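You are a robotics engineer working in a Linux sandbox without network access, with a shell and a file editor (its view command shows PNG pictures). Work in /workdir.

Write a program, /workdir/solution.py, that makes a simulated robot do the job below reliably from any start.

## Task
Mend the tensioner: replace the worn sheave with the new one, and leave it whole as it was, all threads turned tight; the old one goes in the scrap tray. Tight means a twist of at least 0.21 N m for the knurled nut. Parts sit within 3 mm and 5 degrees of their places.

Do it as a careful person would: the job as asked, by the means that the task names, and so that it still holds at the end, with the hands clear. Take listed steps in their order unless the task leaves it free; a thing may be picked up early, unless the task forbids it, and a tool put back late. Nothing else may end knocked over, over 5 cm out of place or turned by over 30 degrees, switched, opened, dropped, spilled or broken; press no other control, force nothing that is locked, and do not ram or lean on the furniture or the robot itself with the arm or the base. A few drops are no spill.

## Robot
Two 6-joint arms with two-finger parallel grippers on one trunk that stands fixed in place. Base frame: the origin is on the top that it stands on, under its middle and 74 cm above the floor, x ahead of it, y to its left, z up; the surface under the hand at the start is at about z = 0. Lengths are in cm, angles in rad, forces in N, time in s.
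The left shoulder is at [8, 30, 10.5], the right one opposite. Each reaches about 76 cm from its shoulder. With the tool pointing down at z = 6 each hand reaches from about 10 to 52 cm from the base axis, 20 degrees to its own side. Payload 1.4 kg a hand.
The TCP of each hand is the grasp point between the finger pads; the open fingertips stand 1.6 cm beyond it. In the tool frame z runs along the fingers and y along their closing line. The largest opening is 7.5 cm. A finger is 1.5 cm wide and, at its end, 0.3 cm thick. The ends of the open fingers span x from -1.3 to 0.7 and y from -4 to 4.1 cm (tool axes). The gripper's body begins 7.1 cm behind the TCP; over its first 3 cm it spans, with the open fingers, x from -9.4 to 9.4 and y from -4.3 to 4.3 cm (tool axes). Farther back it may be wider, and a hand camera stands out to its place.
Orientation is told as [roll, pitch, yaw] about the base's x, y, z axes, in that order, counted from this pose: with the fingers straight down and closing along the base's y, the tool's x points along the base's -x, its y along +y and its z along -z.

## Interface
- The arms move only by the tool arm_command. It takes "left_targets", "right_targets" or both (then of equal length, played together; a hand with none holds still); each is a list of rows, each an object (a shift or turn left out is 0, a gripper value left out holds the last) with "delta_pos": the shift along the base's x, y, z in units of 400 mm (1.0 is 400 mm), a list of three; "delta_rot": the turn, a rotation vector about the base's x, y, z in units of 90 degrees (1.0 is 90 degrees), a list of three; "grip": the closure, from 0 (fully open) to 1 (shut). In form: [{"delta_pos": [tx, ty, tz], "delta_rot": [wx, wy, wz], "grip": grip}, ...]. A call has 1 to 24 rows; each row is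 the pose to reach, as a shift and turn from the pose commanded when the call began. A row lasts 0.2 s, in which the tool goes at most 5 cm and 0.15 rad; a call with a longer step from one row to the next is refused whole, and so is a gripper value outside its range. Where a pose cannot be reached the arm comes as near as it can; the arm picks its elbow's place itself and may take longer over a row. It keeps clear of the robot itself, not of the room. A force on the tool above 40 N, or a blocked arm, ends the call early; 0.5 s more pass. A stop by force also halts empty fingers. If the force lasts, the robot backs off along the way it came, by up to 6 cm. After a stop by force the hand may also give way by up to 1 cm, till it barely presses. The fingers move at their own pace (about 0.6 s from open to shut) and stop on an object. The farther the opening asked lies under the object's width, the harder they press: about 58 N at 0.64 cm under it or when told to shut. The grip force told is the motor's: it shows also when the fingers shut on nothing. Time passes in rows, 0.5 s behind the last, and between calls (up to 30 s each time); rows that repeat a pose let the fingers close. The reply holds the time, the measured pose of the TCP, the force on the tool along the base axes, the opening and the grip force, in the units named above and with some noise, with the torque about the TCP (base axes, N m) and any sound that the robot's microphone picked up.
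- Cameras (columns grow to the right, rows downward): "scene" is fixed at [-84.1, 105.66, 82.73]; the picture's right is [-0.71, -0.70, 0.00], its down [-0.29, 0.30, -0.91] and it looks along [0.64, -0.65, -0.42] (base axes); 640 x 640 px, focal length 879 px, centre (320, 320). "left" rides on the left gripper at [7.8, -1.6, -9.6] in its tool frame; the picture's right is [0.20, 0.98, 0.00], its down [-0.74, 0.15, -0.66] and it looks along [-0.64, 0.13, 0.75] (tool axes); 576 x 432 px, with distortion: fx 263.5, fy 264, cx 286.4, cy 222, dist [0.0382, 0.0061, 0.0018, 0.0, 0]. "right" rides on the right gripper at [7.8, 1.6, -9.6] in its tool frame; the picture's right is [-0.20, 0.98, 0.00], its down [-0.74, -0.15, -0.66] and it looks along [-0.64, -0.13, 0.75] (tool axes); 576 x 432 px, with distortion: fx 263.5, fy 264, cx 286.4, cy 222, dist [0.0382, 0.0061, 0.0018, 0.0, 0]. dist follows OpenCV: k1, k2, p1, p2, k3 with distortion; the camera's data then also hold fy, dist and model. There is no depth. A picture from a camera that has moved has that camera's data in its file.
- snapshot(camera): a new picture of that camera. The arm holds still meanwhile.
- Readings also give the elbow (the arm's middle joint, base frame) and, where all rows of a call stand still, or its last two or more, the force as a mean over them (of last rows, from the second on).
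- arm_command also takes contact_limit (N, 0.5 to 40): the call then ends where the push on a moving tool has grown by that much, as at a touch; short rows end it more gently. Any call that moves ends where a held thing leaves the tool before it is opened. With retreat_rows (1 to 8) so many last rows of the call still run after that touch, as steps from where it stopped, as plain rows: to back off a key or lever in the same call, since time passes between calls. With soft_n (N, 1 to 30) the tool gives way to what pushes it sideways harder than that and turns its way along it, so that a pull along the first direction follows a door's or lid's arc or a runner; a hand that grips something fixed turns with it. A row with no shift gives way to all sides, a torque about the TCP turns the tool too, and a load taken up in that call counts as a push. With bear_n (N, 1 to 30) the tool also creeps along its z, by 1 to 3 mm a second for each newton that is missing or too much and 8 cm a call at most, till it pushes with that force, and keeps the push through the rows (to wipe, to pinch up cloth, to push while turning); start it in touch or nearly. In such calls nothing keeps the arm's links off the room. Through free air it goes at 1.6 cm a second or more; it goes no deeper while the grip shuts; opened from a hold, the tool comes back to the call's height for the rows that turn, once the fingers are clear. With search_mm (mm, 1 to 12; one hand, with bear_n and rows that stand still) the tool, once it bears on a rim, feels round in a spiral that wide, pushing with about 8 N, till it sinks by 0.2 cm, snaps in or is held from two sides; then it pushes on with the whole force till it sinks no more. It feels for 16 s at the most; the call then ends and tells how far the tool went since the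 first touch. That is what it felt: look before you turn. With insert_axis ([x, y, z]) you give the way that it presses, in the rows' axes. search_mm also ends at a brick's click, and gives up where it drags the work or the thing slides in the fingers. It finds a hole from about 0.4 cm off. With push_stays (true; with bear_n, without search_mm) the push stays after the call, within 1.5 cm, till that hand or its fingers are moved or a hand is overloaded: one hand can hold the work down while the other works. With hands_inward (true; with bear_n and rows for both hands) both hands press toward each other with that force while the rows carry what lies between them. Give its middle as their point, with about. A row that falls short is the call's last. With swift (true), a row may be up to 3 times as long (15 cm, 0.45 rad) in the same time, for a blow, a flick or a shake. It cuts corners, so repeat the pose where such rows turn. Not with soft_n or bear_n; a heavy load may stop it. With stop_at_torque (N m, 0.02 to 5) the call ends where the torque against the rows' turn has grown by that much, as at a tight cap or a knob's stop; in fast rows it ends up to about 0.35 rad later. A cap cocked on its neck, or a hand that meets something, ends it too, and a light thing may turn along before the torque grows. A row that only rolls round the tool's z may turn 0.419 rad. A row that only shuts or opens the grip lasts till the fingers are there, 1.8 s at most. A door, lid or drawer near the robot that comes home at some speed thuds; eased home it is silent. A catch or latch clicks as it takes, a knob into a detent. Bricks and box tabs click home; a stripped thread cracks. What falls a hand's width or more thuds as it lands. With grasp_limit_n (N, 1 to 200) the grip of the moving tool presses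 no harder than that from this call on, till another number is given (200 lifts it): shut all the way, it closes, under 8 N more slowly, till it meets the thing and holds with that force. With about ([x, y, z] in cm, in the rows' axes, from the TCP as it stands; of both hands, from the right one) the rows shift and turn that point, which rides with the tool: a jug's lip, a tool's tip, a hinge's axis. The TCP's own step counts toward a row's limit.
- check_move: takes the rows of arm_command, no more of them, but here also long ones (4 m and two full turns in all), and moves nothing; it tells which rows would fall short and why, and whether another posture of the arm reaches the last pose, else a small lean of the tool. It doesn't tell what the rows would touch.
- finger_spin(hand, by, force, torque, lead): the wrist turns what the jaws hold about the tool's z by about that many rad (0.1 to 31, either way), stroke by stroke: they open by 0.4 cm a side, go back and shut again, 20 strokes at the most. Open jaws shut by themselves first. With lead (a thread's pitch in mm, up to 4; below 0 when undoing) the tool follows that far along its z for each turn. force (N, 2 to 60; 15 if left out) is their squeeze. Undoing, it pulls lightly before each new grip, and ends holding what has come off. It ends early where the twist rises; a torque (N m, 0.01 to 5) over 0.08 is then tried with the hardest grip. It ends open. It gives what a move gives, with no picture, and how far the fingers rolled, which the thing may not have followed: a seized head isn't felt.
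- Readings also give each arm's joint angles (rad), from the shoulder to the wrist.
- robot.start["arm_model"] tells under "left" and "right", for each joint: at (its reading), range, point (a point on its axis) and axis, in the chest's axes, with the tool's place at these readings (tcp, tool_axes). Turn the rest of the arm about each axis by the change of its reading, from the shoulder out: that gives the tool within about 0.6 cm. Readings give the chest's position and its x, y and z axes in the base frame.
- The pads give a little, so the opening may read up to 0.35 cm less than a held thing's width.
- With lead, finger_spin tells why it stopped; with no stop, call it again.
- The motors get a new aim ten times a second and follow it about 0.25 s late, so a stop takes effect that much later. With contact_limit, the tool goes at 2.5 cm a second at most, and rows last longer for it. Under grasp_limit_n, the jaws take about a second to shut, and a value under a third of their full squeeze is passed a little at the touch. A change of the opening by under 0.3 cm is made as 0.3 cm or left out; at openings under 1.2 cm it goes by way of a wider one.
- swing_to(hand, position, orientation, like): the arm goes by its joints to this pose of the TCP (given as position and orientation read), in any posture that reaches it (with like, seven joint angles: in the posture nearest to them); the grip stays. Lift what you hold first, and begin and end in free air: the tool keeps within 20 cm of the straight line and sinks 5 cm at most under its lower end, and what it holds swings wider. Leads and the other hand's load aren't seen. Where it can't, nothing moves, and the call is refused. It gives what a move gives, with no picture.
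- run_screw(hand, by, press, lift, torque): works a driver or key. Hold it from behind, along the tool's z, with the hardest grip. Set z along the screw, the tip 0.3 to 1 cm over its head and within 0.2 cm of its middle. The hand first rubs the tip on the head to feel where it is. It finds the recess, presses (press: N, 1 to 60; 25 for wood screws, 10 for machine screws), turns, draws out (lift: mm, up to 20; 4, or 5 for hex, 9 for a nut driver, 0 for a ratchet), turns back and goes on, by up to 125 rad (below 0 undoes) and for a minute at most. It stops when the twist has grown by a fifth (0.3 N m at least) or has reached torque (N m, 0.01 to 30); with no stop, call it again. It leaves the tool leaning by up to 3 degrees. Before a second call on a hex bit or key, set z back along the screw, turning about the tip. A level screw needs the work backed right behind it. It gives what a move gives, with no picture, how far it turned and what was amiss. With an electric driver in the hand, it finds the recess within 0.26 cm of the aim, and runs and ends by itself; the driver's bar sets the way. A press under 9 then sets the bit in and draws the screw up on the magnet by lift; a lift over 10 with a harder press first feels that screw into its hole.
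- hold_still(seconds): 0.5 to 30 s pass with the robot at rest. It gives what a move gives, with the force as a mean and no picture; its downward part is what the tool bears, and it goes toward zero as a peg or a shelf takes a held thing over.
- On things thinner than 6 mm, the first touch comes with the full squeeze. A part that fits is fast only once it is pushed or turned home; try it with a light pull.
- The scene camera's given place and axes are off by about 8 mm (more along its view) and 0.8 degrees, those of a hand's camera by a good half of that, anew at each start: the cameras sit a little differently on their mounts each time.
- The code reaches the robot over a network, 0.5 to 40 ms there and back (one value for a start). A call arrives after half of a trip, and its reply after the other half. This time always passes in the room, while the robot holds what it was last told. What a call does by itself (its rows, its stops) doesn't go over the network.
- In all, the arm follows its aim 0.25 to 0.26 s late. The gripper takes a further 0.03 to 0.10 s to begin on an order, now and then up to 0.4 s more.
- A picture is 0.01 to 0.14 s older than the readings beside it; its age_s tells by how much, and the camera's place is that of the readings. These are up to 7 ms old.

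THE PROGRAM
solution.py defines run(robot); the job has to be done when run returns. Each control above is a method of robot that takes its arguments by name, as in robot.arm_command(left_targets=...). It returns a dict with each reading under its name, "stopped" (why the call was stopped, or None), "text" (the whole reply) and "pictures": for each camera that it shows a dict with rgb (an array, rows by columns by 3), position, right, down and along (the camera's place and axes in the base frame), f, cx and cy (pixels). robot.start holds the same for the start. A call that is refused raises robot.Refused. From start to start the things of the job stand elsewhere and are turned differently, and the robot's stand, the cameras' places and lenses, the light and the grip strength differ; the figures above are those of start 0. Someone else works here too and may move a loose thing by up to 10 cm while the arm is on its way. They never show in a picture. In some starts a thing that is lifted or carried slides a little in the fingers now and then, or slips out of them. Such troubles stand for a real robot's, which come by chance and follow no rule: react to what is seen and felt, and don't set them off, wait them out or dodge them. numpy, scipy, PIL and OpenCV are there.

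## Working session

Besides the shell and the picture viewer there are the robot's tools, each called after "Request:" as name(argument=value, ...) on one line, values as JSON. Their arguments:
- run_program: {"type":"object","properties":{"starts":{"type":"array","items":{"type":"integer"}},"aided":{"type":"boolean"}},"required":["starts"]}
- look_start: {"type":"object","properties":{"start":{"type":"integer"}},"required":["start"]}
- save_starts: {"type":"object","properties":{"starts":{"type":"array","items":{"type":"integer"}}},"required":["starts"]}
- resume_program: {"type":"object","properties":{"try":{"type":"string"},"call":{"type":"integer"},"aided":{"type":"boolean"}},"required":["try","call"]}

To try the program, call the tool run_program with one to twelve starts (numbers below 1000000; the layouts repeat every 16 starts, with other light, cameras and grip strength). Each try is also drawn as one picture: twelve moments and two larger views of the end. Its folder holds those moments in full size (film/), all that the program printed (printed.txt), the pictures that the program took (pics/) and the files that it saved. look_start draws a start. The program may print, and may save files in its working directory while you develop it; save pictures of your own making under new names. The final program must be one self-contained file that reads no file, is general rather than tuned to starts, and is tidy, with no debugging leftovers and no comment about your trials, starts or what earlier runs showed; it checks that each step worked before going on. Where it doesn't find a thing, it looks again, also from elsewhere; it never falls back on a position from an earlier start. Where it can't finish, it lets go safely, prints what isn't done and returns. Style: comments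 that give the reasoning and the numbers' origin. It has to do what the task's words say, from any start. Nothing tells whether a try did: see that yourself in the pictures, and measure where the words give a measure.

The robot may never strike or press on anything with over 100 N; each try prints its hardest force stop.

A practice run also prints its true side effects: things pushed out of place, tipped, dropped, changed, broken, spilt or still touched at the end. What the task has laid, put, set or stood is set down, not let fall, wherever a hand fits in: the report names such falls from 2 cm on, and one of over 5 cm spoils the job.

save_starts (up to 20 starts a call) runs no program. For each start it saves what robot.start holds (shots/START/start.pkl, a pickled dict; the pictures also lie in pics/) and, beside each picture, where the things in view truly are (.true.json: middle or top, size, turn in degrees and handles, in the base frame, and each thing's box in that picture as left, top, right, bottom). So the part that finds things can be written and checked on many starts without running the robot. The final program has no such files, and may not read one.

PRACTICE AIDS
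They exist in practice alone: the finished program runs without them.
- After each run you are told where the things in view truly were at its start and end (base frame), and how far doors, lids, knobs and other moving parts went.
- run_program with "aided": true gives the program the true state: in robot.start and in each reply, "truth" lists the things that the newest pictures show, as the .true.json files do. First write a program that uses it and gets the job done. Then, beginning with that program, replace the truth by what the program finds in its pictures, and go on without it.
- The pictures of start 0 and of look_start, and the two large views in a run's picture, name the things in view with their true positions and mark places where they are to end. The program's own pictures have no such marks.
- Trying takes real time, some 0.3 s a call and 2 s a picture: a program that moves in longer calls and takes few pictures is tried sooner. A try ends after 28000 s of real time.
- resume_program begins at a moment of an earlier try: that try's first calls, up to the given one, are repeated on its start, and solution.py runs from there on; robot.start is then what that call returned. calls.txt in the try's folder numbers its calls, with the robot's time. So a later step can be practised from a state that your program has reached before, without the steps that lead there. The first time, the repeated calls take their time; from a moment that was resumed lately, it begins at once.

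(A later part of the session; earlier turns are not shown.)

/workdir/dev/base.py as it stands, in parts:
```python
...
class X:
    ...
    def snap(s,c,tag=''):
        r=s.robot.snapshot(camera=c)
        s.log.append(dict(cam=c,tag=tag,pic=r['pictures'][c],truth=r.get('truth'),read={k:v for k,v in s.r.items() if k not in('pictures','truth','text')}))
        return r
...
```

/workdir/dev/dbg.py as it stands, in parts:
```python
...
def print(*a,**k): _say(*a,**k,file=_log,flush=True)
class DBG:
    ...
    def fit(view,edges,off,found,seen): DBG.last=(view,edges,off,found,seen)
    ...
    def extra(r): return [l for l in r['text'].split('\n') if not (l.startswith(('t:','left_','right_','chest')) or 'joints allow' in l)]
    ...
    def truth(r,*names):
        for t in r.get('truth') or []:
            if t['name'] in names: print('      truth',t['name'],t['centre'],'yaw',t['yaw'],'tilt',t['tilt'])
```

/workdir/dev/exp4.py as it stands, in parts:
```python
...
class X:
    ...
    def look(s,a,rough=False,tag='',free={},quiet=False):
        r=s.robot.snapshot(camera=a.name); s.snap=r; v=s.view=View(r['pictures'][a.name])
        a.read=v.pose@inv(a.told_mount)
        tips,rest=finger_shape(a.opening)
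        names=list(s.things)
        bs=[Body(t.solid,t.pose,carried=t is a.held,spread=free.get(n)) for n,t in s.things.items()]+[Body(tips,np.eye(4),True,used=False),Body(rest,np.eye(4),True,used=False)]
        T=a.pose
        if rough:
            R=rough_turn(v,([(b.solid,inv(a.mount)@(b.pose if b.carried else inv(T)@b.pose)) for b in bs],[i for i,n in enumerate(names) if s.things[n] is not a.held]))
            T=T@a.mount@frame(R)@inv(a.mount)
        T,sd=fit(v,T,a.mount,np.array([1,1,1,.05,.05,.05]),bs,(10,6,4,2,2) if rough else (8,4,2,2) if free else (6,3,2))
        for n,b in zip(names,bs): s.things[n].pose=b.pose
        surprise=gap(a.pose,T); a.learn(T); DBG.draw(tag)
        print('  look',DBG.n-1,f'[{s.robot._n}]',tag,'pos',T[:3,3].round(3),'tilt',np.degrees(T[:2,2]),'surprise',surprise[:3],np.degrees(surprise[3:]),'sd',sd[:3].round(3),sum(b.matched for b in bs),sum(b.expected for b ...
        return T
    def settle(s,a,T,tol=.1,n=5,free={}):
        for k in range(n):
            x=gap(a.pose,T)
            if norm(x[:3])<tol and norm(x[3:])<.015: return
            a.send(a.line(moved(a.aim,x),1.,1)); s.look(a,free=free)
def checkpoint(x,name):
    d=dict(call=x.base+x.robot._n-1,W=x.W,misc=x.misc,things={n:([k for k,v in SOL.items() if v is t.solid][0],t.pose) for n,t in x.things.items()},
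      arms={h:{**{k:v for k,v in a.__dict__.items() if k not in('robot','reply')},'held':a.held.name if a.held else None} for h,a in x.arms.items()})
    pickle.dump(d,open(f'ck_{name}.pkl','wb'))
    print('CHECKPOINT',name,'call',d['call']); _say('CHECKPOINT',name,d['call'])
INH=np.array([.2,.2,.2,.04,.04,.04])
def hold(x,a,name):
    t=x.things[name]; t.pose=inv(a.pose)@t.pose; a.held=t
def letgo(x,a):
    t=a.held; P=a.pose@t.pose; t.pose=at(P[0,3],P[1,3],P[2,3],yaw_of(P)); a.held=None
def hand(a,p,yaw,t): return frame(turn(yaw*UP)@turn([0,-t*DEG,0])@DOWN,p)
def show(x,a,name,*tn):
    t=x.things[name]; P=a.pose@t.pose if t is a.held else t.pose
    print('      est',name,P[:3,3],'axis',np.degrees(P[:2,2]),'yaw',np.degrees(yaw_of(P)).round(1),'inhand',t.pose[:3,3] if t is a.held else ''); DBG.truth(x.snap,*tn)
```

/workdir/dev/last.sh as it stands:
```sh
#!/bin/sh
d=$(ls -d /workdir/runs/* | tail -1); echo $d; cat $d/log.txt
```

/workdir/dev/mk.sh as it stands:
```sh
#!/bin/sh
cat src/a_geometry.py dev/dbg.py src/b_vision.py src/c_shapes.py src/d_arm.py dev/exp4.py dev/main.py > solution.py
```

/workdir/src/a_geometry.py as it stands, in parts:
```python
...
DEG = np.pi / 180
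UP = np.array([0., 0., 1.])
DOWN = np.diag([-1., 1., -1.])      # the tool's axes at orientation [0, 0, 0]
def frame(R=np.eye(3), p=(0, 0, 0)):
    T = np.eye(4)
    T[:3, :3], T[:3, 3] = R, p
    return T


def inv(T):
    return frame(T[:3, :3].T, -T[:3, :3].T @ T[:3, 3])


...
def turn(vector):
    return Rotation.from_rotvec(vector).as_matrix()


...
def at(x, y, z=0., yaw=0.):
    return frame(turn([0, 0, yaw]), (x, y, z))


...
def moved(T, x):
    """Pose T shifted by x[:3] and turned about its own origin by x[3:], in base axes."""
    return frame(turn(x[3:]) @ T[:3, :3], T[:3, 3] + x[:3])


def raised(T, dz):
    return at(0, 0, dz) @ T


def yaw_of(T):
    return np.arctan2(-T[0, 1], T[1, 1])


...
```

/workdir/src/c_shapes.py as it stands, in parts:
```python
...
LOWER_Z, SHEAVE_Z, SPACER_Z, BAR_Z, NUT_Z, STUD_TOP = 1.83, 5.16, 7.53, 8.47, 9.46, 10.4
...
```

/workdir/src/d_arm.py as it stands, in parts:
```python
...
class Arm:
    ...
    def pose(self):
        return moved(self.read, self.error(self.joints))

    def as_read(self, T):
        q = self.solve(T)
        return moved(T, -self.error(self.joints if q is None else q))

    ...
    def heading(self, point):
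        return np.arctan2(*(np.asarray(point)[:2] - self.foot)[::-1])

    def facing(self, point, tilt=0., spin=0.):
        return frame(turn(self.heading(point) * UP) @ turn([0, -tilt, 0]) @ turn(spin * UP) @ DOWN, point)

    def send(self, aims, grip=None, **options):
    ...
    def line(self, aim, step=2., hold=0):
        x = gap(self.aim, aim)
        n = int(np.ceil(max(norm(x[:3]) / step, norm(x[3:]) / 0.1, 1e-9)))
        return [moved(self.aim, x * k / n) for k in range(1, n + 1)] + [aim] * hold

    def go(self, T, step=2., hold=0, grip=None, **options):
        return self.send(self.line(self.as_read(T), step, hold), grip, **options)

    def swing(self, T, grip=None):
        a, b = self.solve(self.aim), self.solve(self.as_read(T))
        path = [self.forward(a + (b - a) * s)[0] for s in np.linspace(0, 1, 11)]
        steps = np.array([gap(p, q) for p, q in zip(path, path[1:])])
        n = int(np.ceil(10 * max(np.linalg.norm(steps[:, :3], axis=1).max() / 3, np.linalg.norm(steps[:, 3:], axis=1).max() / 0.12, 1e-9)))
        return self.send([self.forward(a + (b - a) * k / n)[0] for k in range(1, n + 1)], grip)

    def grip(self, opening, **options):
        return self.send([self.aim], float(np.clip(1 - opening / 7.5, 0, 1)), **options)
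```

```bash
cd /workdir; dev/last.sh | grep -v '10.5, 10.2' | cut -c1-230 | tail -75
```

```text
  look 3 [9]  pos [25.64 -0.61 12.6 ] tilt [-6.45  6.69] surprise [-0.   -0.01  0.  ] [ 0.04  0.03 -0.  ] sd [0.01 0.01 0.01] 364 417 {'nutR': (30, 53)}
   [10] t=201.0 r pos [25.63 -0.78 12.45] lag [-0.03 -0.02 -0.3 ] [-0.5  0.4 -0.2] F [4.6 9.1 3.9] w 2.88 58.1   
  look 4 [11]  pos [25.62 -0.66 12.54] tilt [-6.51  6.61] surprise [0.01 0.03 0.03] [ 0.02  0.05 -0.01] sd [0.01 0.01 0.01] 370 419 {'nutR': (34, 54)}
      est nutR [25.49 -0.5  10.86] axis [0.42 0.02] yaw 0.5 inhand [ 0.07 -0.02  1.69]
      truth knurled nut [25.4, -0.5, 11.6] yaw -41.0 tilt 2
CHECKPOINT above call 142
   [12] t=203.0 r pos [25.6  -0.68 11.84] lag [-0.08  0.06  0.15] [-0.1  0.1  0. ] F [2.2 4.  3.1] w 2.88 58.0   
  look 5 [13]  pos [25.64 -0.67 11.88] tilt [-6.17  7.05] surprise [ 0.05 -0.07  0.01] [-0.02 -0.03 -0.14] sd [0.01 0.01 0.01] 374 421 {'nutR': (31, 51)}
      est nutR [25.52 -0.49 10.22] axis [-0.3  -0.35] yaw 0.5 inhand [ 0.06 -0.02  1.68]
      truth knurled nut [25.5, -0.5, 11.0] yaw -41.0 tilt 0
   [14] t=207.7 r pos [25.37 -0.43 11.79] lag [ 0.07 -0.07  0.33] [-0.1 -0.4  0.6] F [0.3 1.1 1.7] w 2.88 58.2   
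  look 6 [15]  pos [25.31 -0.41 11.8 ] tilt [ 8.74 -3.86] surprise [-0.05  0.03 -0.01] [ 0.02 -0.03  0.15] sd [0.01 0.01 0.01] 330 354 {'nutR': (50, 52)}
      est nutR [25.52 -0.52 10.11] axis [ 0.53 -0.52] yaw -158.8 inhand [ 0.05 -0.02  1.7 ]
      truth knurled nut [25.5, -0.5, 10.9] yaw 160.0 tilt 0
   [16] t=208.5 r pos [25.33 -0.41 11.8 ] lag [-0.17  0.06 -0.16] [-0.4 -0.3  0.5] F [-3.4 -1.4 -3.4] w 2.88 58.1   
   [17] t=209.5 r pos [25.5  -0.48 11.85] lag [ 0.01 -0.02 -0.12] [-0.4 -0.5  0.3] F [-1.5 -1.4 -0.7] w 4.37 0.0   
  look 7 [18]  pos [25.51 -0.51 11.86] tilt [ 7.8  -3.48] surprise [ 0.02 -0.04  0.01] [ 0.01 -0.08 -0.13] sd [0.01 0.01 0.01] 350 376 {'nutR': (61, 66)}
      est nutR [25.51 -0.52 10.11] axis [ 0.44 -0.31] yaw -0.0 inhand 
      truth knurled nut [25.5, -0.5, 10.9] yaw 160.0 tilt 0
   [19] t=214.1 r pos [25.66 -0.58 11.79] lag [ 0.13 -0.08 -0.25] [-0.4 -0.1 -0.1] F [-3.5 -5.2 -3. ] w 4.37 0.1   
   [20] t=215.1 r pos [25.49 -0.66 11.8 ] lag [-0.04 -0.15 -0.23] [-0.5  0.1 -0.1] F [ 1.7  0.7 -0.4] w 2.69 58.1   
   [21] t=219.7 r pos [25.39 -0.49 11.75] lag [-0.11 -0.02  0.03] [-0.   0.3  0.5] F [-4.9 -5.7 -0.7] w 2.69 57.8   
[-0.01, -0.08, 0.1]
  look 8 [22]  pos [25.39 -0.45 11.77] tilt [ 6.97 -3.06] surprise [ 0.01  0.02 -0.01] [ 0.05 -0.02  0.06] sd [0.01 0.01 0.01] 339 363 {'nutR': (45, 45)}
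      est nutR [25.51 -0.53 10.05] axis [ 0.7  -0.45] yaw -0.0 inhand 
      truth knurled nut [25.5, -0.5, 10.8] yaw 0.0 tilt 0
   [23] t=220.6 r pos [25.4  -0.48 11.75] lag [-0.09 -0.01 -0.15] [-0.   0.3  0.5] F [-2.5 -1.3 -0.3] w 2.69 57.8   
   [24] t=221.5 r pos [25.4  -0.48 11.81] lag [-0.09 -0.01 -0.1 ] [0.1 0.2 0.5] F [-0.7 -1.7 -1.3] w 4.39 0.0   
  look 9 [25]  pos [25.42 -0.46 11.81] tilt [ 6.98 -2.98] surprise [-0.   -0.01 -0.02] [ 0.07  0.11 -0.04] sd [0.01 0.01 0.01] 358 384 {'nutR': (62, 66)}
      est nutR [25.51 -0.52 10.06] axis [ 0.91 -0.6 ] yaw -0.0 inhand 
      truth knurled nut [25.5, -0.5, 10.8] yaw 0.0 tilt 0
   [26] t=226.2 r pos [25.74 -0.43 11.72] lag [ 0.21  0.08 -0.25] [ 0.2 -0.2 -0.4] F [1.8 2.9 1.1] w 4.39 0.1   
   [27] t=227.1 r pos [25.54 -0.67 11.7 ] lag [ 0.01 -0.16 -0.26] [-0.5  0.2 -0. ] F [-1.4 -1.4 -0.1] w 2.88 57.8   
   [28] t=231.7 r pos [25.46 -0.51 11.62] lag [-0.03 -0.05 -0.04] [-0.2  0.3  0.3] F [-4.8 -7.4  0.8] w 2.88 58.4   
[0.14, 0.03, 0.11]
  look 10 [29]  pos [25.43 -0.46 11.67] tilt [ 7.1  -3.25] surprise [-0.    0.06  0.02] [ 0.03 -0.02  0.36] sd [0.01 0.01 0.01] 347 372 {'nutR': (49, 55)}
      est nutR [25.5  -0.52 10.  ] axis [ 1.09 -0.62] yaw -0.0 inhand 
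      truth knurled nut [25.5, -0.5, 10.8] yaw -159.0 tilt 0
   [30] t=232.6 r pos [25.45 -0.43 11.67] lag [-0.04  0.03 -0.18] [-0.1  0.2  0.7] F [-1.   0.4  0. ] w 2.88 57.7   
   [31] t=233.3 r pos [25.45 -0.44 11.66] lag [-0.04  0.02 -0.19] [-0.1  0.2  0.7] F [-0.3 -0.5 -0.8] w 4.37 0.1   
  look 11 [32]  pos [25.43 -0.48 11.68] tilt [ 7.03 -3.27] surprise [ 0.01 -0.03 -0.02] [-0.06  0.04 -0.35] sd [0.01 0.01 0.01] 357 383 {'nutR': (59, 66)}
      est nutR [25.48 -0.51 10.02] axis [ 1.19 -0.77] yaw -0.0 inhand 
      truth knurled nut [25.5, -0.5, 10.8] yaw -159.0 tilt 0
   [33] t=238.0 r pos [25.53 -0.48 11.74] lag [ 0.    0.03 -0.17] [-0.4 -0.1 -0.1] F [-1.9 -3.3 -3.2] w 4.37 0.1   
   [34] t=238.9 r pos [25.47 -0.54 11.75] lag [-0.06 -0.04 -0.16] [-0.4  0.1 -0.1] F [ 0.5 -0.2 -0.7] w 2.69 57.5   
   [35] t=243.4 r pos [25.51 -0.48 11.7 ] lag [ 0.02 -0.02  0.09] [-0.2 -0.3  0.5] F [1.5 1.4 4.1] w 2.69 58.3   
[-0.1, 0.17, 0.11]
  look 12 [36]  pos [25.57 -0.53 11.72] tilt [ 7.61 -3.21] surprise [ 0.08 -0.08  0.02] [-0.05  0.03 -0.13] sd [0.01 0.01 0.01] 341 364 {'nutR': (45, 51)}
      est nutR [25.48 -0.51  9.97] axis [ 1.38 -0.84] yaw -0.0 inhand 
      truth knurled nut [25.5, -0.5, 10.7] yaw 44.0 tilt 0
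   [37] t=244.3 r pos [25.55 -0.53 11.71] lag [ 0.06 -0.06 -0.12] [-0.2 -0.3  0.2] F [ 0.2  0.6 -0.1] w 2.69 57.8   
   [38] t=245.2 r pos [25.55 -0.54 11.72] lag [ 0.06 -0.07 -0.11] [-0.1 -0.1  0.3] F [-0.3  0.5 -1.5] w 4.37 0.1   
  look 13 [39]  pos [25.52 -0.5  11.73] tilt [ 7.47 -3.22] surprise [-0.    0.01 -0.02] [-0.08 -0.1  -0.04] sd [0.01 0.01 0.01] 349 378 {'nutR': (57, 67)}
      est nutR [25.47 -0.49  9.98] axis [ 1.53 -0.89] yaw -0.0 inhand 
      truth knurled nut [25.5, -0.5, 10.7] yaw 44.0 tilt 0
   [40] t=249.9 r pos [25.72 -0.58 11.71] lag [ 0.2  -0.08 -0.18] [-0.3 -0.2 -0.4] F [-0.4 -0.5 -0.8] w 4.37 0.1   
   [41] t=250.8 r pos [25.52 -0.62 11.7 ] lag [-0.   -0.12 -0.19] [-0.5  0.1 -0.1] F [1.  0.8 0.2] w 2.88 58.0   
   [42] t=255.4 r pos [25.58 -0.55 11.67] lag [ 0.09 -0.08  0.09] [-0.2 -0.2  0.5] F [3.6 5.  4.3] w 2.88 57.6   
[-0.13, -0.01, 0.09]
  look 14 [43]  pos [25.48 -0.49 11.69] tilt [ 7.57 -3.22] surprise [-0.08  0.05  0.  ] [0.06 0.07 0.3 ] sd [0.01 0.01 0.01] 344 368 {'nutR': (50, 56)}
      est nutR [25.46 -0.5   9.93] axis [ 1.7  -0.93] yaw -0.0 inhand 
      truth knurled nut [25.5, -0.5, 10.7] yaw -116.0 tilt 0
   [44] t=256.2 r pos [25.5  -0.5  11.67] lag [ 0.   -0.04 -0.12] [-0.2 -0.2  0.8] F [-0.3  0.9  0.2] w 2.88 57.8   
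   [45] t=257.2 r pos [25.49 -0.46 11.66] lag [ 0.    0.   -0.13] [-0.1 -0.1  0.2] F [0.6 0.3 0.4] w 4.37 0.0   
  look 15 [46]  pos [25.51 -0.48 11.7 ] tilt [ 7.42 -3.2 ] surprise [ 0.03 -0.04  0.01] [ 0.01 -0.03 -0.22] sd [0.01 0.01 0.01] 353 377 {'nutR': (59, 66)}
      est nutR [25.45 -0.48  9.94] axis [ 1.75 -1.05] yaw -0.0 inhand 
      truth knurled nut [25.5, -0.5, 10.7] yaw -116.0 tilt 0
   [47] t=261.9 r pos [25.67 -0.43 11.7 ] lag [ 0.15  0.08 -0.15] [ 0.  -0.3 -0.4] F [3.4 4.  2.1] w 4.37 0.1   
   [48] t=262.8 r pos [25.52 -0.62 11.68] lag [-0.   -0.11 -0.16] [-0.5  0.1 -0.1] F [1.3 1.1 1.1] w 2.69 58.1   
   [49] t=267.3 r pos [25.45 -0.5  11.59] lag [-0.04 -0.03  0.06] [-0.2 -0.3  0.7] F [-3.6 -4.3 -0.1] w 2.69 58.3   
[0.14, 0.09, 0.13]
  look 16 [50]  pos [25.49 -0.49 11.65] tilt [ 7.56 -3.16] surprise [0.02 0.   0.01] [ 0.07  0.01 -0.02] sd [0.01 0.01 0.01] 342 364 {'nutR': (49, 51)}
      est nutR [25.44 -0.48  9.9 ] axis [ 1.75 -1.08] yaw -0.0 inhand 
      truth knurled nut [25.5, -0.5, 10.6] yaw 90.0 tilt 0
CHECKPOINT on call 181
```

```bash
cd /workdir; cat > dev/main.py <<'EOF'
def run(robot):
    x=X(robot,'015_start0/ck_on.pkl'); a=x.arms['right']
    n=(x.W@at(0,-5.5,NUT_Z))[:3,3]; t=x.things['nutR']
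    def P(z,s,t=8): return frame(turn((a.heading(n)+s*DEG)*UP)@turn([0,-t*DEG,0])@DOWN,n+[0,0,z])
    fr={'nutR':np.array([1e-3,1e-3,.3,1e-4,1e-4,1e-4])}
    t.pose=at(n[0],n[1],t.pose[2,3])
    for k in range(12):
        h=t.pose[2,3]-n[2]
        a.grip(4.4)
        a.send([a.as_read(P(1.95+h,s)) for s in np.arange(-72,81,8)])
        a.grip(0); checkpoint(x,f'g{k}')
        ok=a.send([a.as_read(P(1.85+h,s)) for s in np.arange(72,-81,-8)],stop_at_torque=.15); print(a.reply['right_ft_torque'])
        x.look(a,free=fr); show(x,a,'nutR','knurled nut')
        if not ok: break
    print(a.reply['text'])
    checkpoint(x,'snug')
    for k in range(10):
        a.send([moved(a.aim,np.r_[0,0,0,0,0,-2*DEG])]*2); print(a.reply['right_ft_torque'],a.reply['right_mean force'] if 'right_mean force' in a.reply else ''); x.look(a); DBG.truth(x.snap,'knurled nut')
        if abs(a.reply['right_ft_torque'][2])>.6: break
EOF
sh dev/mk.sh
```

```text
(no output)
```

Request:
resume_program(try="015_start0", call=181, aided=true)

```text
start 0: the program ran to its end; ended at 377 s after 60 calls; force stops 0; side effects: sb nut1 is still touched; picture: runs/016_start0/film.png
truly, at the start (base frame, cm): sheave middle [25.5, 10.5, 3.0], turned -90.0 degrees; sheave middle [25.5, -0.5, 3.0], turned -90.0 degrees; sheave middle [25.5, 10.5, 6.3], turned -90.0 degrees; shaft spacer middle [25.5, 10.5, 8.0], turned -90.0 degrees; sheave middle [23.2, 32.9, 1.2], turned 83.0 degrees; shaft spacer middle [25.5, -0.5, 8.0], turned -90.0 degrees; tie bar middle [25.5, 5.0, 9.0], turned -90.0 degrees; knurled nut middle [25.5, 10.5, 10.2], turned -90.0 degrees; knurled nut middle [25.5, -0.5, 10.2], turned -90.0 degrees; worn sheave middle [25.5, -0.5, 6.3], turned -90.0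 degrees; scrap top [21.2, -21.8, 0.4], turned -73.0 degrees; scrap tray middle [21.2, -21.8, 1.6], turned -73.0 degrees; repair clipboard middle [58.0, -43.0, 0.6], turned -99.0 degrees; tensioner leaflet middle [53.3, 1.0, 13.3], turned -78.0 degrees
truly, at the end (base frame, cm): sheave middle [25.5, 10.5, 3.0], turned -90.0 degrees; sheave middle [25.5, -0.5, 3.0], turned -90.0 degrees; sheave middle [25.5, 10.5, 6.3], turned -90.0 degrees; shaft spacer middle [25.5, 10.5, 8.0], turned -90.0 degrees; sheave middle [23.2, 32.9, 1.2], turned 83.0 degrees; shaft spacer middle [25.5, -0.5, 8.0], turned -90.0 degrees; tie bar middle [25.5, 5.0, 9.0], turned -90.0 degrees; knurled nut middle [25.5, 10.5, 10.2], turned -90.0 degrees; knurled nut middle [25.5, -0.5, 10.2], turned -68.0 degrees; worn sheave middle [25.5, -0.5, 6.3], turned -90.0 degrees; scrap top [21.2, -21.8, 0.4], turned -73.0 degrees; scrap tray middle [21.2, -21.8, 1.6], turned -73.0 degrees; tensioner leaflet middle [53.3, 1.0, 13.3], turned -78.0 degrees
CHECKPOINT g0 184
CHECKPOINT g1 189
CHECKPOINT g2 194
CHECKPOINT g3 199
CHECKPOINT g4 204
CHECKPOINT g5 209
CHECKPOINT g6 214
CHECKPOINT g7 219
CHECKPOINT snug 221
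```

```bash
cd /workdir; dev/last.sh | grep -v '10.5, 10.2\|^left\|look' | cut -c1-330 | tail -85
```

```text
      truth knurled nut [25.5, -0.5, 10.5] yaw -25.0 tilt 0
   [17] t=306.1 r pos [25.41 -0.45 11.47] lag [-0.1   0.01 -0.14] [-0.3  0.1  0.1] F [ 0.   0.5 -1.6] w 4.37 0.0   
   [18] t=310.7 r pos [25.67 -0.57 11.42] lag [ 0.14 -0.07 -0.2 ] [-0.2 -0.1 -0.3] F [4.3 7.9 4.3] w 4.37 0.2   
   [19] t=311.6 r pos [25.53 -0.62 11.35] lag [ 0.   -0.11 -0.26] [-0.4  0.1 -0.2] F [ 0.2  0.1 -0.1] w 2.69 57.8   
CHECKPOINT g3 call 199
   [20] t=316.5 r pos [25.45 -0.48 11.34] lag [-0.04 -0.01 -0.21] [-0.2  0.1  0.3] F [3.7 4.5 2.1] w 2.69 57.9 {'stop_at_torque': 0.15}  
[-0.03, 0.13, 0.1]
      est nutR [25.5  -0.5   9.64] axis [ 0. -0.] yaw 0.0 inhand 
      truth knurled nut [25.5, -0.5, 10.4] yaw 178.0 tilt 0
   [22] t=317.6 r pos [25.38 -0.51 11.36] lag [-0.09 -0.04 -0.17] [-0.3  0.2  0.2] F [-0.6  1.3 -1.2] w 4.39 0.2   
   [23] t=322.3 r pos [25.81 -0.53 11.4 ] lag [ 0.28 -0.03 -0.18] [-0.1 -0.  -0.6] F [5.1 9.1 2.4] w 4.39 0.0   
   [24] t=323.2 r pos [25.57 -0.65 11.35] lag [ 0.04 -0.15 -0.21] [-0.6  0.2 -0.2] F [1.7 2.3 0.3] w 2.88 57.5   
CHECKPOINT g4 call 204
   [25] t=329.8 r pos [25.37 -0.43 11.34] lag [-0.13  0.04 -0.17] [-0.1  0.3  0.6] F [3.6 5.8 1.9] w 2.88 57.8 {'stop_at_torque': 0.15}  
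[0.1, -0.13, 0.09]
      est nutR [25.5  -0.5   9.59] axis [ 0. -0.] yaw 0.0 inhand 
      truth knurled nut [25.5, -0.5, 10.3] yaw 19.0 tilt 0
   [27] t=330.8 r pos [25.43 -0.5  11.27] lag [-0.11 -0.   -0.23] [-0.2  0.2  0.8] F [2.3 3.2 0.6] w 4.37 0.0   
   [28] t=335.4 r pos [25.75 -0.49 11.26] lag [ 0.22  0.01 -0.26] [-0.2  0.  -0.1] F [2.5 4.4 1.6] w 4.37 0.1   
   [29] t=336.3 r pos [25.51 -0.64 11.26] lag [-0.02 -0.14 -0.24] [-0.8  0.3 -0.3] F [-1.6 -2.7  0. ] w 2.69 58.0   
CHECKPOINT g5 call 209
   [30] t=342.2 r pos [25.39 -0.42 11.27] lag [-0.1   0.05 -0.18] [-0.2  0.2  0.6] F [6.3 7.  3.7] w 2.69 57.3 {'stop_at_torque': 0.15}  
[0.04, 0.2, 0.13]
      est nutR [25.5  -0.5   9.53] axis [ 0. -0.] yaw 0.0 inhand 
      truth knurled nut [25.5, -0.5, 10.3] yaw -136.0 tilt 0
   [32] t=343.4 r pos [25.41 -0.46 11.27] lag [-0.07  0.02 -0.2 ] [-0.2  0.4  0.5] F [1.2 2.3 1.1] w 4.39 0.0   
   [33] t=347.9 r pos [25.67 -0.41 11.24] lag [ 0.15  0.09 -0.22] [-0.1 -0.3 -0.2] F [ 1.1 -0.8 -0.6] w 4.39 0.0   
   [34] t=348.9 r pos [25.48 -0.6  11.17] lag [-0.04 -0.1  -0.28] [-0.5  0.3 -0.3] F [-0.4 -1.   0.4] w 2.88 57.6   
CHECKPOINT g6 call 214
   [35] t=354.6 r pos [25.41 -0.46 11.16] lag [-0.09  0.01 -0.23] [-0.3  0.2  0.8] F [ 0.7  1.5 -0.5] w 2.88 58.0 {'stop_at_torque': 0.15}  
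[0.49, -0.17, 0.08]
      est nutR [25.5  -0.5   9.48] axis [ 0. -0.] yaw 0.0 inhand 
      truth knurled nut [25.5, -0.5, 10.2] yaw 65.0 tilt 0
   [37] t=355.7 r pos [25.47 -0.45 11.18] lag [-0.03 -0.02 -0.23] [-0.2  0.3  0.4] F [ 0.6  2.2 -0.1] w 4.37 0.1   
   [38] t=360.2 r pos [25.72 -0.48 11.21] lag [ 0.19  0.03 -0.2 ] [-0.1 -0.2 -0.5] F [-1.2 -3.1 -2.3] w 4.37 0.1   
   [39] t=361.1 r pos [25.55 -0.64 11.23] lag [ 0.02 -0.13 -0.18] [-0.3  0.2 -0.2] F [ 1.2  0.  -0.6] w 2.69 58.1   
CHECKPOINT g7 call 219
   [40] t=366.8 r pos [25.37 -0.52 11.21] lag [-0.32  0.02 -0.1 ] [ 0.1  1.5 37.5] F [-1.   0.1  0.2] w 2.69 58.0 {'stop_at_torque': 0.15} stopped in row 16 (right hand): the torque grew by the amount asked; the commanded pose is now the measured one ['stopped in row 16 (right hand): the torque grew by the amount asked; the comm
[-0.28, 0.03, -0.09]
      est nutR [25.5  -0.5   9.43] axis [ 0. -0.] yaw 0.0 inhand 
      truth knurled nut [25.5, -0.5, 10.2] yaw -53.0 tilt 0
t: 366.8
right_position: [25.89, -1.1, 11.33]
right_orientation: [-0.024, -0.122, 0.172]
right_ft_force: [-1.0, 0.1, 0.2]
right_ft_torque: [-0.28, 0.03, -0.09]
right_grip_width: 2.69
right_finger_force: 58.0
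right_joint angles: [0.93, 0.36, 0.0, 1.431, 1.279, 1.672, 0.756]
right_elbow: [12.71, -21.0, 35.21]
right joints allow a turn about the tool's z of: [1.222, -2.967]
chest position: [0.01, -0.02, 10.51]
chest axes: [[1.0, 0.0, 0.0], [0.0, 1.0, 0.0], [0.0, 0.0, 1.0]]
stopped in row 16 (right hand): the torque grew by the amount asked; the commanded pose is now the measured one
CHECKPOINT snug call 221
   [42] t=367.9 r pos [25.43 -0.56 11.18] lag [ 0.05 -0.03  0.  ] [-0.   0.   1.5] F [0.6 0.8 1. ] w 2.69 58.1   
[-0.21, -0.08, 0.15] 
      truth knurled nut [25.5, -0.5, 10.2] yaw -54.0 tilt 0
   [44] t=368.9 r pos [25.36 -0.55 11.15] lag [ 0.04 -0.03  0.  ] [0.  0.  2.3] F [ 0.4 -1.3  0. ] w 2.69 58.2   
[0.22, -0.12, 0.19] 
      truth knurled nut [25.5, -0.5, 10.2] yaw -55.0 tilt 0
   [46] t=369.9 r pos [25.36 -0.54 11.16] lag [ 0.06 -0.03  0.  ] [-0.1 -0.1  2.4] F [-0.5  0.6  0.1] w 2.69 58.3   
[0.4, -0.07, 0.24] 
      truth knurled nut [25.5, -0.5, 10.2] yaw -57.0 tilt 0
   [48] t=370.9 r pos [25.35 -0.55 11.19] lag [ 0.07 -0.03  0.02] [-0.1 -0.1  2.6] F [4.6 5.7 1.9] w 2.69 58.3   
[0.19, 0.03, 0.25] 
      truth knurled nut [25.5, -0.5, 10.2] yaw -59.0 tilt 0
   [50] t=372.0 r pos [25.33 -0.53 11.16] lag [ 0.07 -0.03  0.  ] [-0.2 -0.1  3.1] F [ 0.3 -0.8  0.5] w 2.69 58.1   
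[0.36, -0.02, 0.25] 
      truth knurled nut [25.5, -0.5, 10.2] yaw -60.0 tilt 0
   [52] t=373.0 r pos [25.36 -0.52 11.18] lag [ 0.07 -0.02  0.  ] [-0.2 -0.2  3.3] F [2.2 1.2 2.2] w 2.69 58.1   
[0.2, 0.08, 0.37] 
      truth knurled nut [25.5, -0.5, 10.2] yaw -62.0 tilt 0
   [54] t=374.0 r pos [25.34 -0.51 11.17] lag [ 0.08 -0.02 -0.01] [-0.2 -0.3  3.5] F [2.3 1.5 1.9] w 2.69 57.8   
[0.35, 0.05, 0.42] 
      truth knurled nut [25.5, -0.5, 10.2] yaw -64.0 tilt 0
   [56] t=375.1 r pos [25.34 -0.52 11.18] lag [ 0.09 -0.02 -0.01] [-0.1 -0.2  3.7] F [2.5 2.4 2. ] w 2.69 58.0   
[0.01, 0.01, 0.41] 
      truth knurled nut [25.5, -0.5, 10.2] yaw -65.0 tilt 0
   [58] t=376.1 r pos [25.35 -0.48 11.15] lag [ 0.1   0.02 -0.04] [-0.1 -0.3  4. ] F [3.3 4.8 5.2] w 2.69 58.0   
[0.26, -0.05, 0.44] 
      truth knurled nut [25.5, -0.5, 10.2] yaw -67.0 tilt 0
   [60] t=377.1 r pos [25.34 -0.49 11.17] lag [ 0.09  0.02 -0.03] [-0.1 -0.4  4.2] F [-0.1 -2.3 -0.6] w 2.69 57.9   
[-0.05, 0.07, 0.59] 
      truth knurled nut [25.5, -0.5, 10.2] yaw -68.0 tilt 0
```

```bash
cd /workdir; cat > dev/main.py <<'EOF'
def run(robot):
    x=X(robot,'016_start0/ck_snug.pkl'); a=x.arms['right']
    def rep():
        x.look(a); print('   torque',a.reply['right_ft_torque'][2],[t['yaw'] for t in x.snap['truth'] if t['name']=='knurled nut'], DBG.extra(a.reply))
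    a.send([moved(a.aim,np.r_[0,0,0,0,0,-d*DEG]) for d in(5,10,15,18,18)]); rep()
    a.grip(4.4); rep(); a.send([a.aim]*3); rep()
    a.grip(0); rep()
    for k in range(14):
        a.send([moved(a.aim,np.r_[0,0,0,0,0,-4*DEG])]*2); rep()
EOF
sh dev/mk.sh
```

```text
(no output)
```

Request:
resume_program(try="016_start0", call=221, aided=true)

```text
start 0: the program ran to its end; ended at 387 s after 36 calls; force stops 0; side effects: sb nut1 is still touched; picture: runs/017_start0/film.png
truly, at the start (base frame, cm): sheave middle [25.5, 10.5, 3.0], turned -90.0 degrees; sheave middle [25.5, -0.5, 3.0], turned -90.0 degrees; sheave middle [25.5, 10.5, 6.3], turned -90.0 degrees; shaft spacer middle [25.5, 10.5, 8.0], turned -90.0 degrees; sheave middle [23.2, 32.9, 1.2], turned 83.0 degrees; shaft spacer middle [25.5, -0.5, 8.0], turned -90.0 degrees; tie bar middle [25.5, 5.0, 9.0], turned -90.0 degrees; knurled nut middle [25.5, 10.5, 10.2], turned -90.0 degrees; knurled nut middle [25.5, -0.5, 10.2], turned -90.0 degrees; worn sheave middle [25.5, -0.5, 6.3], turned -90.0 degrees; scrap top [21.2, -21.8, 0.4], turned -73.0 degrees; scrap tray middle [21.2, -21.8, 1.6], turned -73.0 degrees; repair clipboard middle [58.0, -43.0, 0.6], turned -99.0 degrees; tensioner leaflet middle [53.3, 1.0, 13.3], turned -78.0 degrees
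truly, at the end (base frame, cm): sheave middle [25.5, 10.5, 3.0], turned -90.0 degrees; sheave middle [25.5, -0.5, 3.0], turned -90.0 degrees; sheave middle [25.5, 10.5, 6.3], turned -90.0 degrees; shaft spacer middle [25.5, 10.5, 8.0], turned -90.0 degrees; sheave middle [23.2, 32.9, 1.2], turned 83.0 degrees; shaft spacer middle [25.5, -0.5, 8.0], turned -90.0 degrees; tie bar middle [25.5, 5.0, 9.0], turned -90.0 degrees; knurled nut middle [25.5, 10.5, 10.2], turned -90.0 degrees; knurled nut middle [25.5, -0.5, 10.2], turned -91.0 degrees; worn sheave middle [25.5, -0.5, 6.3], turned -90.0 degrees; scrap top [21.2, -21.8, 0.4], turned -73.0 degrees; scrap tray middle [21.2, -21.8, 1.6], turned -73.0 degrees; tensioner leaflet middle [53.3, 1.0, 13.3], turned -78.0 degrees
```

```bash
cd /workdir; dev/last.sh | grep -v '10.5, 10.2\|^left\|look' | cut -c1-200 | tail -85
```

```text
/workdir/runs/017_start0
   [2] t=368.4 r pos [25.38 -0.52 11.17] lag [ 0.08 -0.01 -0.02] [-0.3 -0.5  3.7] F [3.2 1.8 1.5] w 2.69 58.1   
   torque 0.5 [-90.0, -67.0] []
   [4] t=369.4 r pos [25.33 -0.52 11.14] lag [ 0.09 -0.02 -0.06] [-0.1 -0.2  1. ] F [2.1 3.2 0.8] w 4.39 0.0   
   torque 0.05 [-90.0, -67.0] []
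   [6] t=370.7 r pos [25.36 -0.51 11.14] lag [ 0.09 -0.01 -0.06] [-0.1 -0.2  0.9] F [2.1 2.6 0.3] w 4.39 0.1   
   torque 0.07 [-90.0, -67.0] []
   [8] t=372.1 r pos [25.35 -0.48 11.13] lag [ 0.08  0.01 -0.08] [-0.  -0.   0.9] F [1.1 3.  0.8] w 2.71 58.0   
   torque 0.12 [-90.0, -67.0] []
   [10] t=373.2 r pos [25.33 -0.48 11.13] lag [ 0.1   0.01 -0.08] [-0.  -0.1  3.7] F [2.5 1.4 0.9] w 2.71 57.6   
   torque 0.48 [-90.0, -68.0] []
   [12] t=374.2 r pos [25.34 -0.46 11.13] lag [ 0.11  0.01 -0.08] [-0.2 -0.3  4.7] F [2.3 1.5 0.5] w 2.71 57.9   
   torque 0.61 [-90.0, -71.0] []
   [14] t=375.3 r pos [25.32 -0.44 11.11] lag [ 0.13  0.02 -0.09] [-0.2 -0.3  3.1] F [ 0.7 -0.6 -0.6] w 2.71 57.9   
   torque 0.32 [-90.0, -77.0] []
   [16] t=376.3 r pos [25.32 -0.46 11.12] lag [ 0.13  0.   -0.09] [-0.1 -0.4  5.8] F [ 1.9  0.6 -0.3] w 2.71 57.9   
   torque 0.78 [-90.0, -78.0] []
   [18] t=377.4 r pos [25.35 -0.42 11.13] lag [ 0.16  0.01 -0.08] [-0.3 -0.7  5.2] F [ 1.8  1.1 -0.4] w 2.71 58.0   
   torque 0.69 [-90.0, -83.0] []
   [20] t=378.5 r pos [25.3  -0.41 11.14] lag [ 0.13  0.   -0.12] [-0.5 -0.8  3.7] F [-2.5 -5.6 -1.2] w 2.76 57.4   
   torque 0.46 [-90.0, -87.0] []
   [22] t=379.5 r pos [25.36 -0.35 11.17] lag [ 0.15  0.02 -0.09] [-0.4 -0.7  5.6] F [1.9 1.8 1.2] w 2.76 58.0   
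   torque 0.77 [-90.0, -88.0] []
   [24] t=380.6 r pos [25.27 -0.34 11.09] lag [ 0.11  0.03 -0.15] [-0.5 -0.6  3.6] F [-3.2 -4.8 -0.9] w 2.81 57.7   
   torque 0.43 [-90.0, -90.0] []
   [26] t=381.6 r pos [25.29 -0.26 11.16] lag [ 0.13  0.08 -0.13] [-0.2 -0.7  5.2] F [2.9 2.4 0.5] w 2.83 58.4   
   torque 0.78 [-90.0, -91.0] []
   [28] t=382.7 r pos [25.18 -0.27 11.07] lag [ 0.08  0.08 -0.15] [-0.3 -0.5  4.9] F [-3.6 -2.3  0.6] w 2.88 58.7   
   torque 0.61 [-90.0, -91.0] []
   [30] t=383.7 r pos [25.24 -0.2  11.14] lag [ 0.11  0.07 -0.14] [-0.5 -0.5  4.1] F [ 0.7  1.1 -0.3] w 2.88 58.2   
   torque 0.55 [-90.0, -91.0] []
   [32] t=384.8 r pos [25.35 -0.29 11.13] lag [ 0.24  0.01 -0.13] [-0.3 -0.7  3.5] F [0.8 0.9 0.5] w 2.88 57.4   
   torque 0.48 [-90.0, -91.0] []
   [34] t=385.8 r pos [25.4  -0.38 11.1 ] lag [ 0.29 -0.12 -0.15] [-0.5 -0.7  2.4] F [ 0.3 -1.   0. ] w 2.86 57.9   
   torque 0.29 [-90.0, -91.0] []
   [36] t=386.9 r pos [25.5  -0.42 11.11] lag [ 0.37 -0.18 -0.16] [-0.7 -1.   1.8] F [ 1.1  1.3 -0.4] w 2.83 58.0   
   torque 0.2 [-90.0, -91.0] []
```

```bash
cd /workdir; python - <<'EOF'
s=open('dev/exp4.py').read()
s=s.replace("T,sd=fit(v,T,a.mount,np.array([1,1,1,.05,.05,.05])","T,sd=fit(v,T,a.mount,np.array([1,1,1,.05,.05,.05]) if rough else np.array([.2,.2,.2,.006,.006,.006])")
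s+='''
def unscrew(x,a,name):
    t=x.things[name]; n=t.pose[:3,3].copy()
    def P(z,s,t=8): return frame(turn((a.heading(n)+s*DEG)*UP)@turn([0,-t*DEG,0])@DOWN,n+[0,0,z])
    for s in(80,-80): a.go(P(3.7,s)); x.look(a)
    x.settle(a,P(3.7,-80)); a.go(P(1.85,-80),step=.5); x.look(a); x.settle(a,P(1.85,-80))
    fr={name:np.array([1e-3,1e-3,.3,1e-4,1e-4,1e-4])}
    for k in range(22):
        h=t.pose[2,3]-n[2]
        a.grip(0)
        a.send([a.as_read(P(1.95+h,s)) for s in np.arange(-72,81,8)]+([a.as_read(P(1.95+h+d,80)) for d in(.2,.4,.6,.6)] if h>.55 else []))
        x.look(a,free=fr); print(t.pose[:3,3])
        if t.pose[2,3]-n[2]>h+.25: print('OFF'); break
        a.send([a.as_read(P(1.95+h,80))])
        a.grip(4.4)
        a.send([a.as_read(P(1.95+h,s)) for s in np.arange(72,-81,-8)])
    hold(x,a,name); a.go(raised(a.pose,2.5),step=.7)
def park(x,a,p,yaw=None,opening=4.4,tn=()):
    t=a.held; name=t.name; P=a.pose@t.pose; rel=yaw_of(a.pose)-yaw_of(P)
    G=inv(at(*P[:3,3],yaw_of(P)))@a.pose
    def H(z): return at(p[0],p[1],z,(a.heading(p)-rel) if yaw is None else yaw)@G
    a.swing(H(P[2,3])); a.go(H(1.)); x.look(a,free={name:INH/3})
    a.go(H(p[2]-.4),step=.3,hold=1); a.send([a.read]); a.grip(opening); letgo(x,a); t.pose[2,3]=p[2]
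    a.go(raised(a.pose,4)); x.look(a,free={name:np.array([.3,.3,1e-3,1e-4,1e-4,.05 if name=='bar' else 1e-4])}); show(x,a,name,*tn)
    a.go(raised(a.pose,8))
'''
open('dev/exp4.py','w').write(s)
EOF
cat > dev/main.py <<'EOF'
def run(robot):
    x=X(robot,'014_start0/ck_parked.pkl'); a=x.arms['right']
    a.swing(a.facing([28,-30,16],10*DEG))
    a=x.arms['left']; n=x.things['nutL'].pose[:3,3].copy()
    a.swing(a.facing([28,25,16],10*DEG))
    a.swing(a.facing(n+[0,0,6.5],12*DEG),grip=1-4.4/7.5); x.look(a,True)
    unscrew(x,a,'nutL'); park(x,a,[15,16,0],tn=['knurled nut'])
    checkpoint(x,'nutsoff')
    a.swing(a.facing([28,30,16],10*DEG))
    a=x.arms['right']; b=x.things['bar'].pose[:3,3].copy()
    a.swing(hand(a,b+[0,0,6],np.pi/2,10)); x.look(a)
    T=hand(a,b+[0,0,3.5],np.pi/2,8); a.go(T); x.look(a); x.settle(a,T)
    T=hand(a,b+[0,0,1.1],np.pi/2,8); a.go(T,step=.5); x.look(a); x.settle(a,T)
    checkpoint(x,'atbar')
    a.grip(0); x.look(a); hold(x,a,'bar')
    a.send(a.line(raised(a.aim,3.5),.3)); x.look(a,free={'bar':INH}); show(x,a,'bar','tie bar')
    checkpoint(x,'barup')
    park(x,a,[13,-14,0],np.radians(-30),tn=['tie bar'])
    n=(x.W@at(0,-5.5,NUT_Z))[:3,3]
    a.swing(a.facing(n+[0,0,4],10*DEG)); x.look(a)
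    checkpoint(x,'baroff')
EOF
sh dev/mk.sh
```

```text
(no output)
```

Request:
resume_program(try="014_start0", call=147, aided=true)

```text
start 0: the program ran to its end; ended at 446 s after 150 calls; force stops 0; side effects: sb bar is still touched; picture: runs/018_start0/film.png
truly, at the start (base frame, cm): sheave middle [25.5, 10.5, 3.0], turned -90.0 degrees; sheave middle [25.5, -0.5, 3.0], turned -90.0 degrees; sheave middle [25.5, 10.5, 6.3], turned -90.0 degrees; shaft spacer middle [25.5, 10.5, 8.0], turned -90.0 degrees; sheave middle [23.2, 32.9, 1.2], turned 83.0 degrees; shaft spacer middle [25.5, -0.5, 8.0], turned -90.0 degrees; tie bar middle [25.5, 5.0, 9.0], turned -90.0 degrees; knurled nut middle [25.5, 10.5, 10.2], turned -90.0 degrees; knurled nut middle [25.5, -0.5, 10.2], turned -90.0 degrees; worn sheave middle [25.5, -0.5, 6.3], turned -90.0 degrees; scrap top [21.2, -21.8, 0.4], turned -73.0 degrees; scrap tray middle [21.2, -21.8, 1.6], turned -73.0 degrees; repair clipboard middle [58.0, -43.0, 0.6], turned -99.0 degrees; tensioner leaflet middle [53.3, 1.0, 13.3], turned -78.0 degrees
truly, at the end (base frame, cm): sheave middle [25.5, 10.5, 3.0], turned -90.0 degrees; sheave middle [25.5, -0.5, 3.0], turned -90.0 degrees; sheave middle [25.5, 10.5, 6.3], turned -90.0 degrees; shaft spacer middle [25.5, 10.5, 8.0], turned -90.0 degrees; sheave middle [23.2, 32.9, 1.2], turned 83.0 degrees; shaft spacer middle [25.5, -0.5, 8.0], turned -90.0 degrees; tie bar middle [13.2, -14.5, 3.3], turned -120.0 degrees; knurled nut middle [14.9, 16.1, 0.7], turned -125.0 degrees; knurled nut middle [15.0, -5.7, 0.7], turned -108.0 degrees; worn sheave middle [25.5, -0.5, 6.3], turned -90.0 degrees; scrap top [21.6, -22.5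, 0.4], turned -71.0 degrees; scrap tray middle [21.6, -22.5, 1.6], turned -71.0 degrees; tensioner leaflet middle [53.3, 1.0, 13.3], turned -78.0 degrees; sheave grease tin middle [63.0, 50.0, 3.8], turned -131.0 degrees
CHECKPOINT nutsoff 263
CHECKPOINT atbar 282
CHECKPOINT barup 286
CHECKPOINT baroff 297
```

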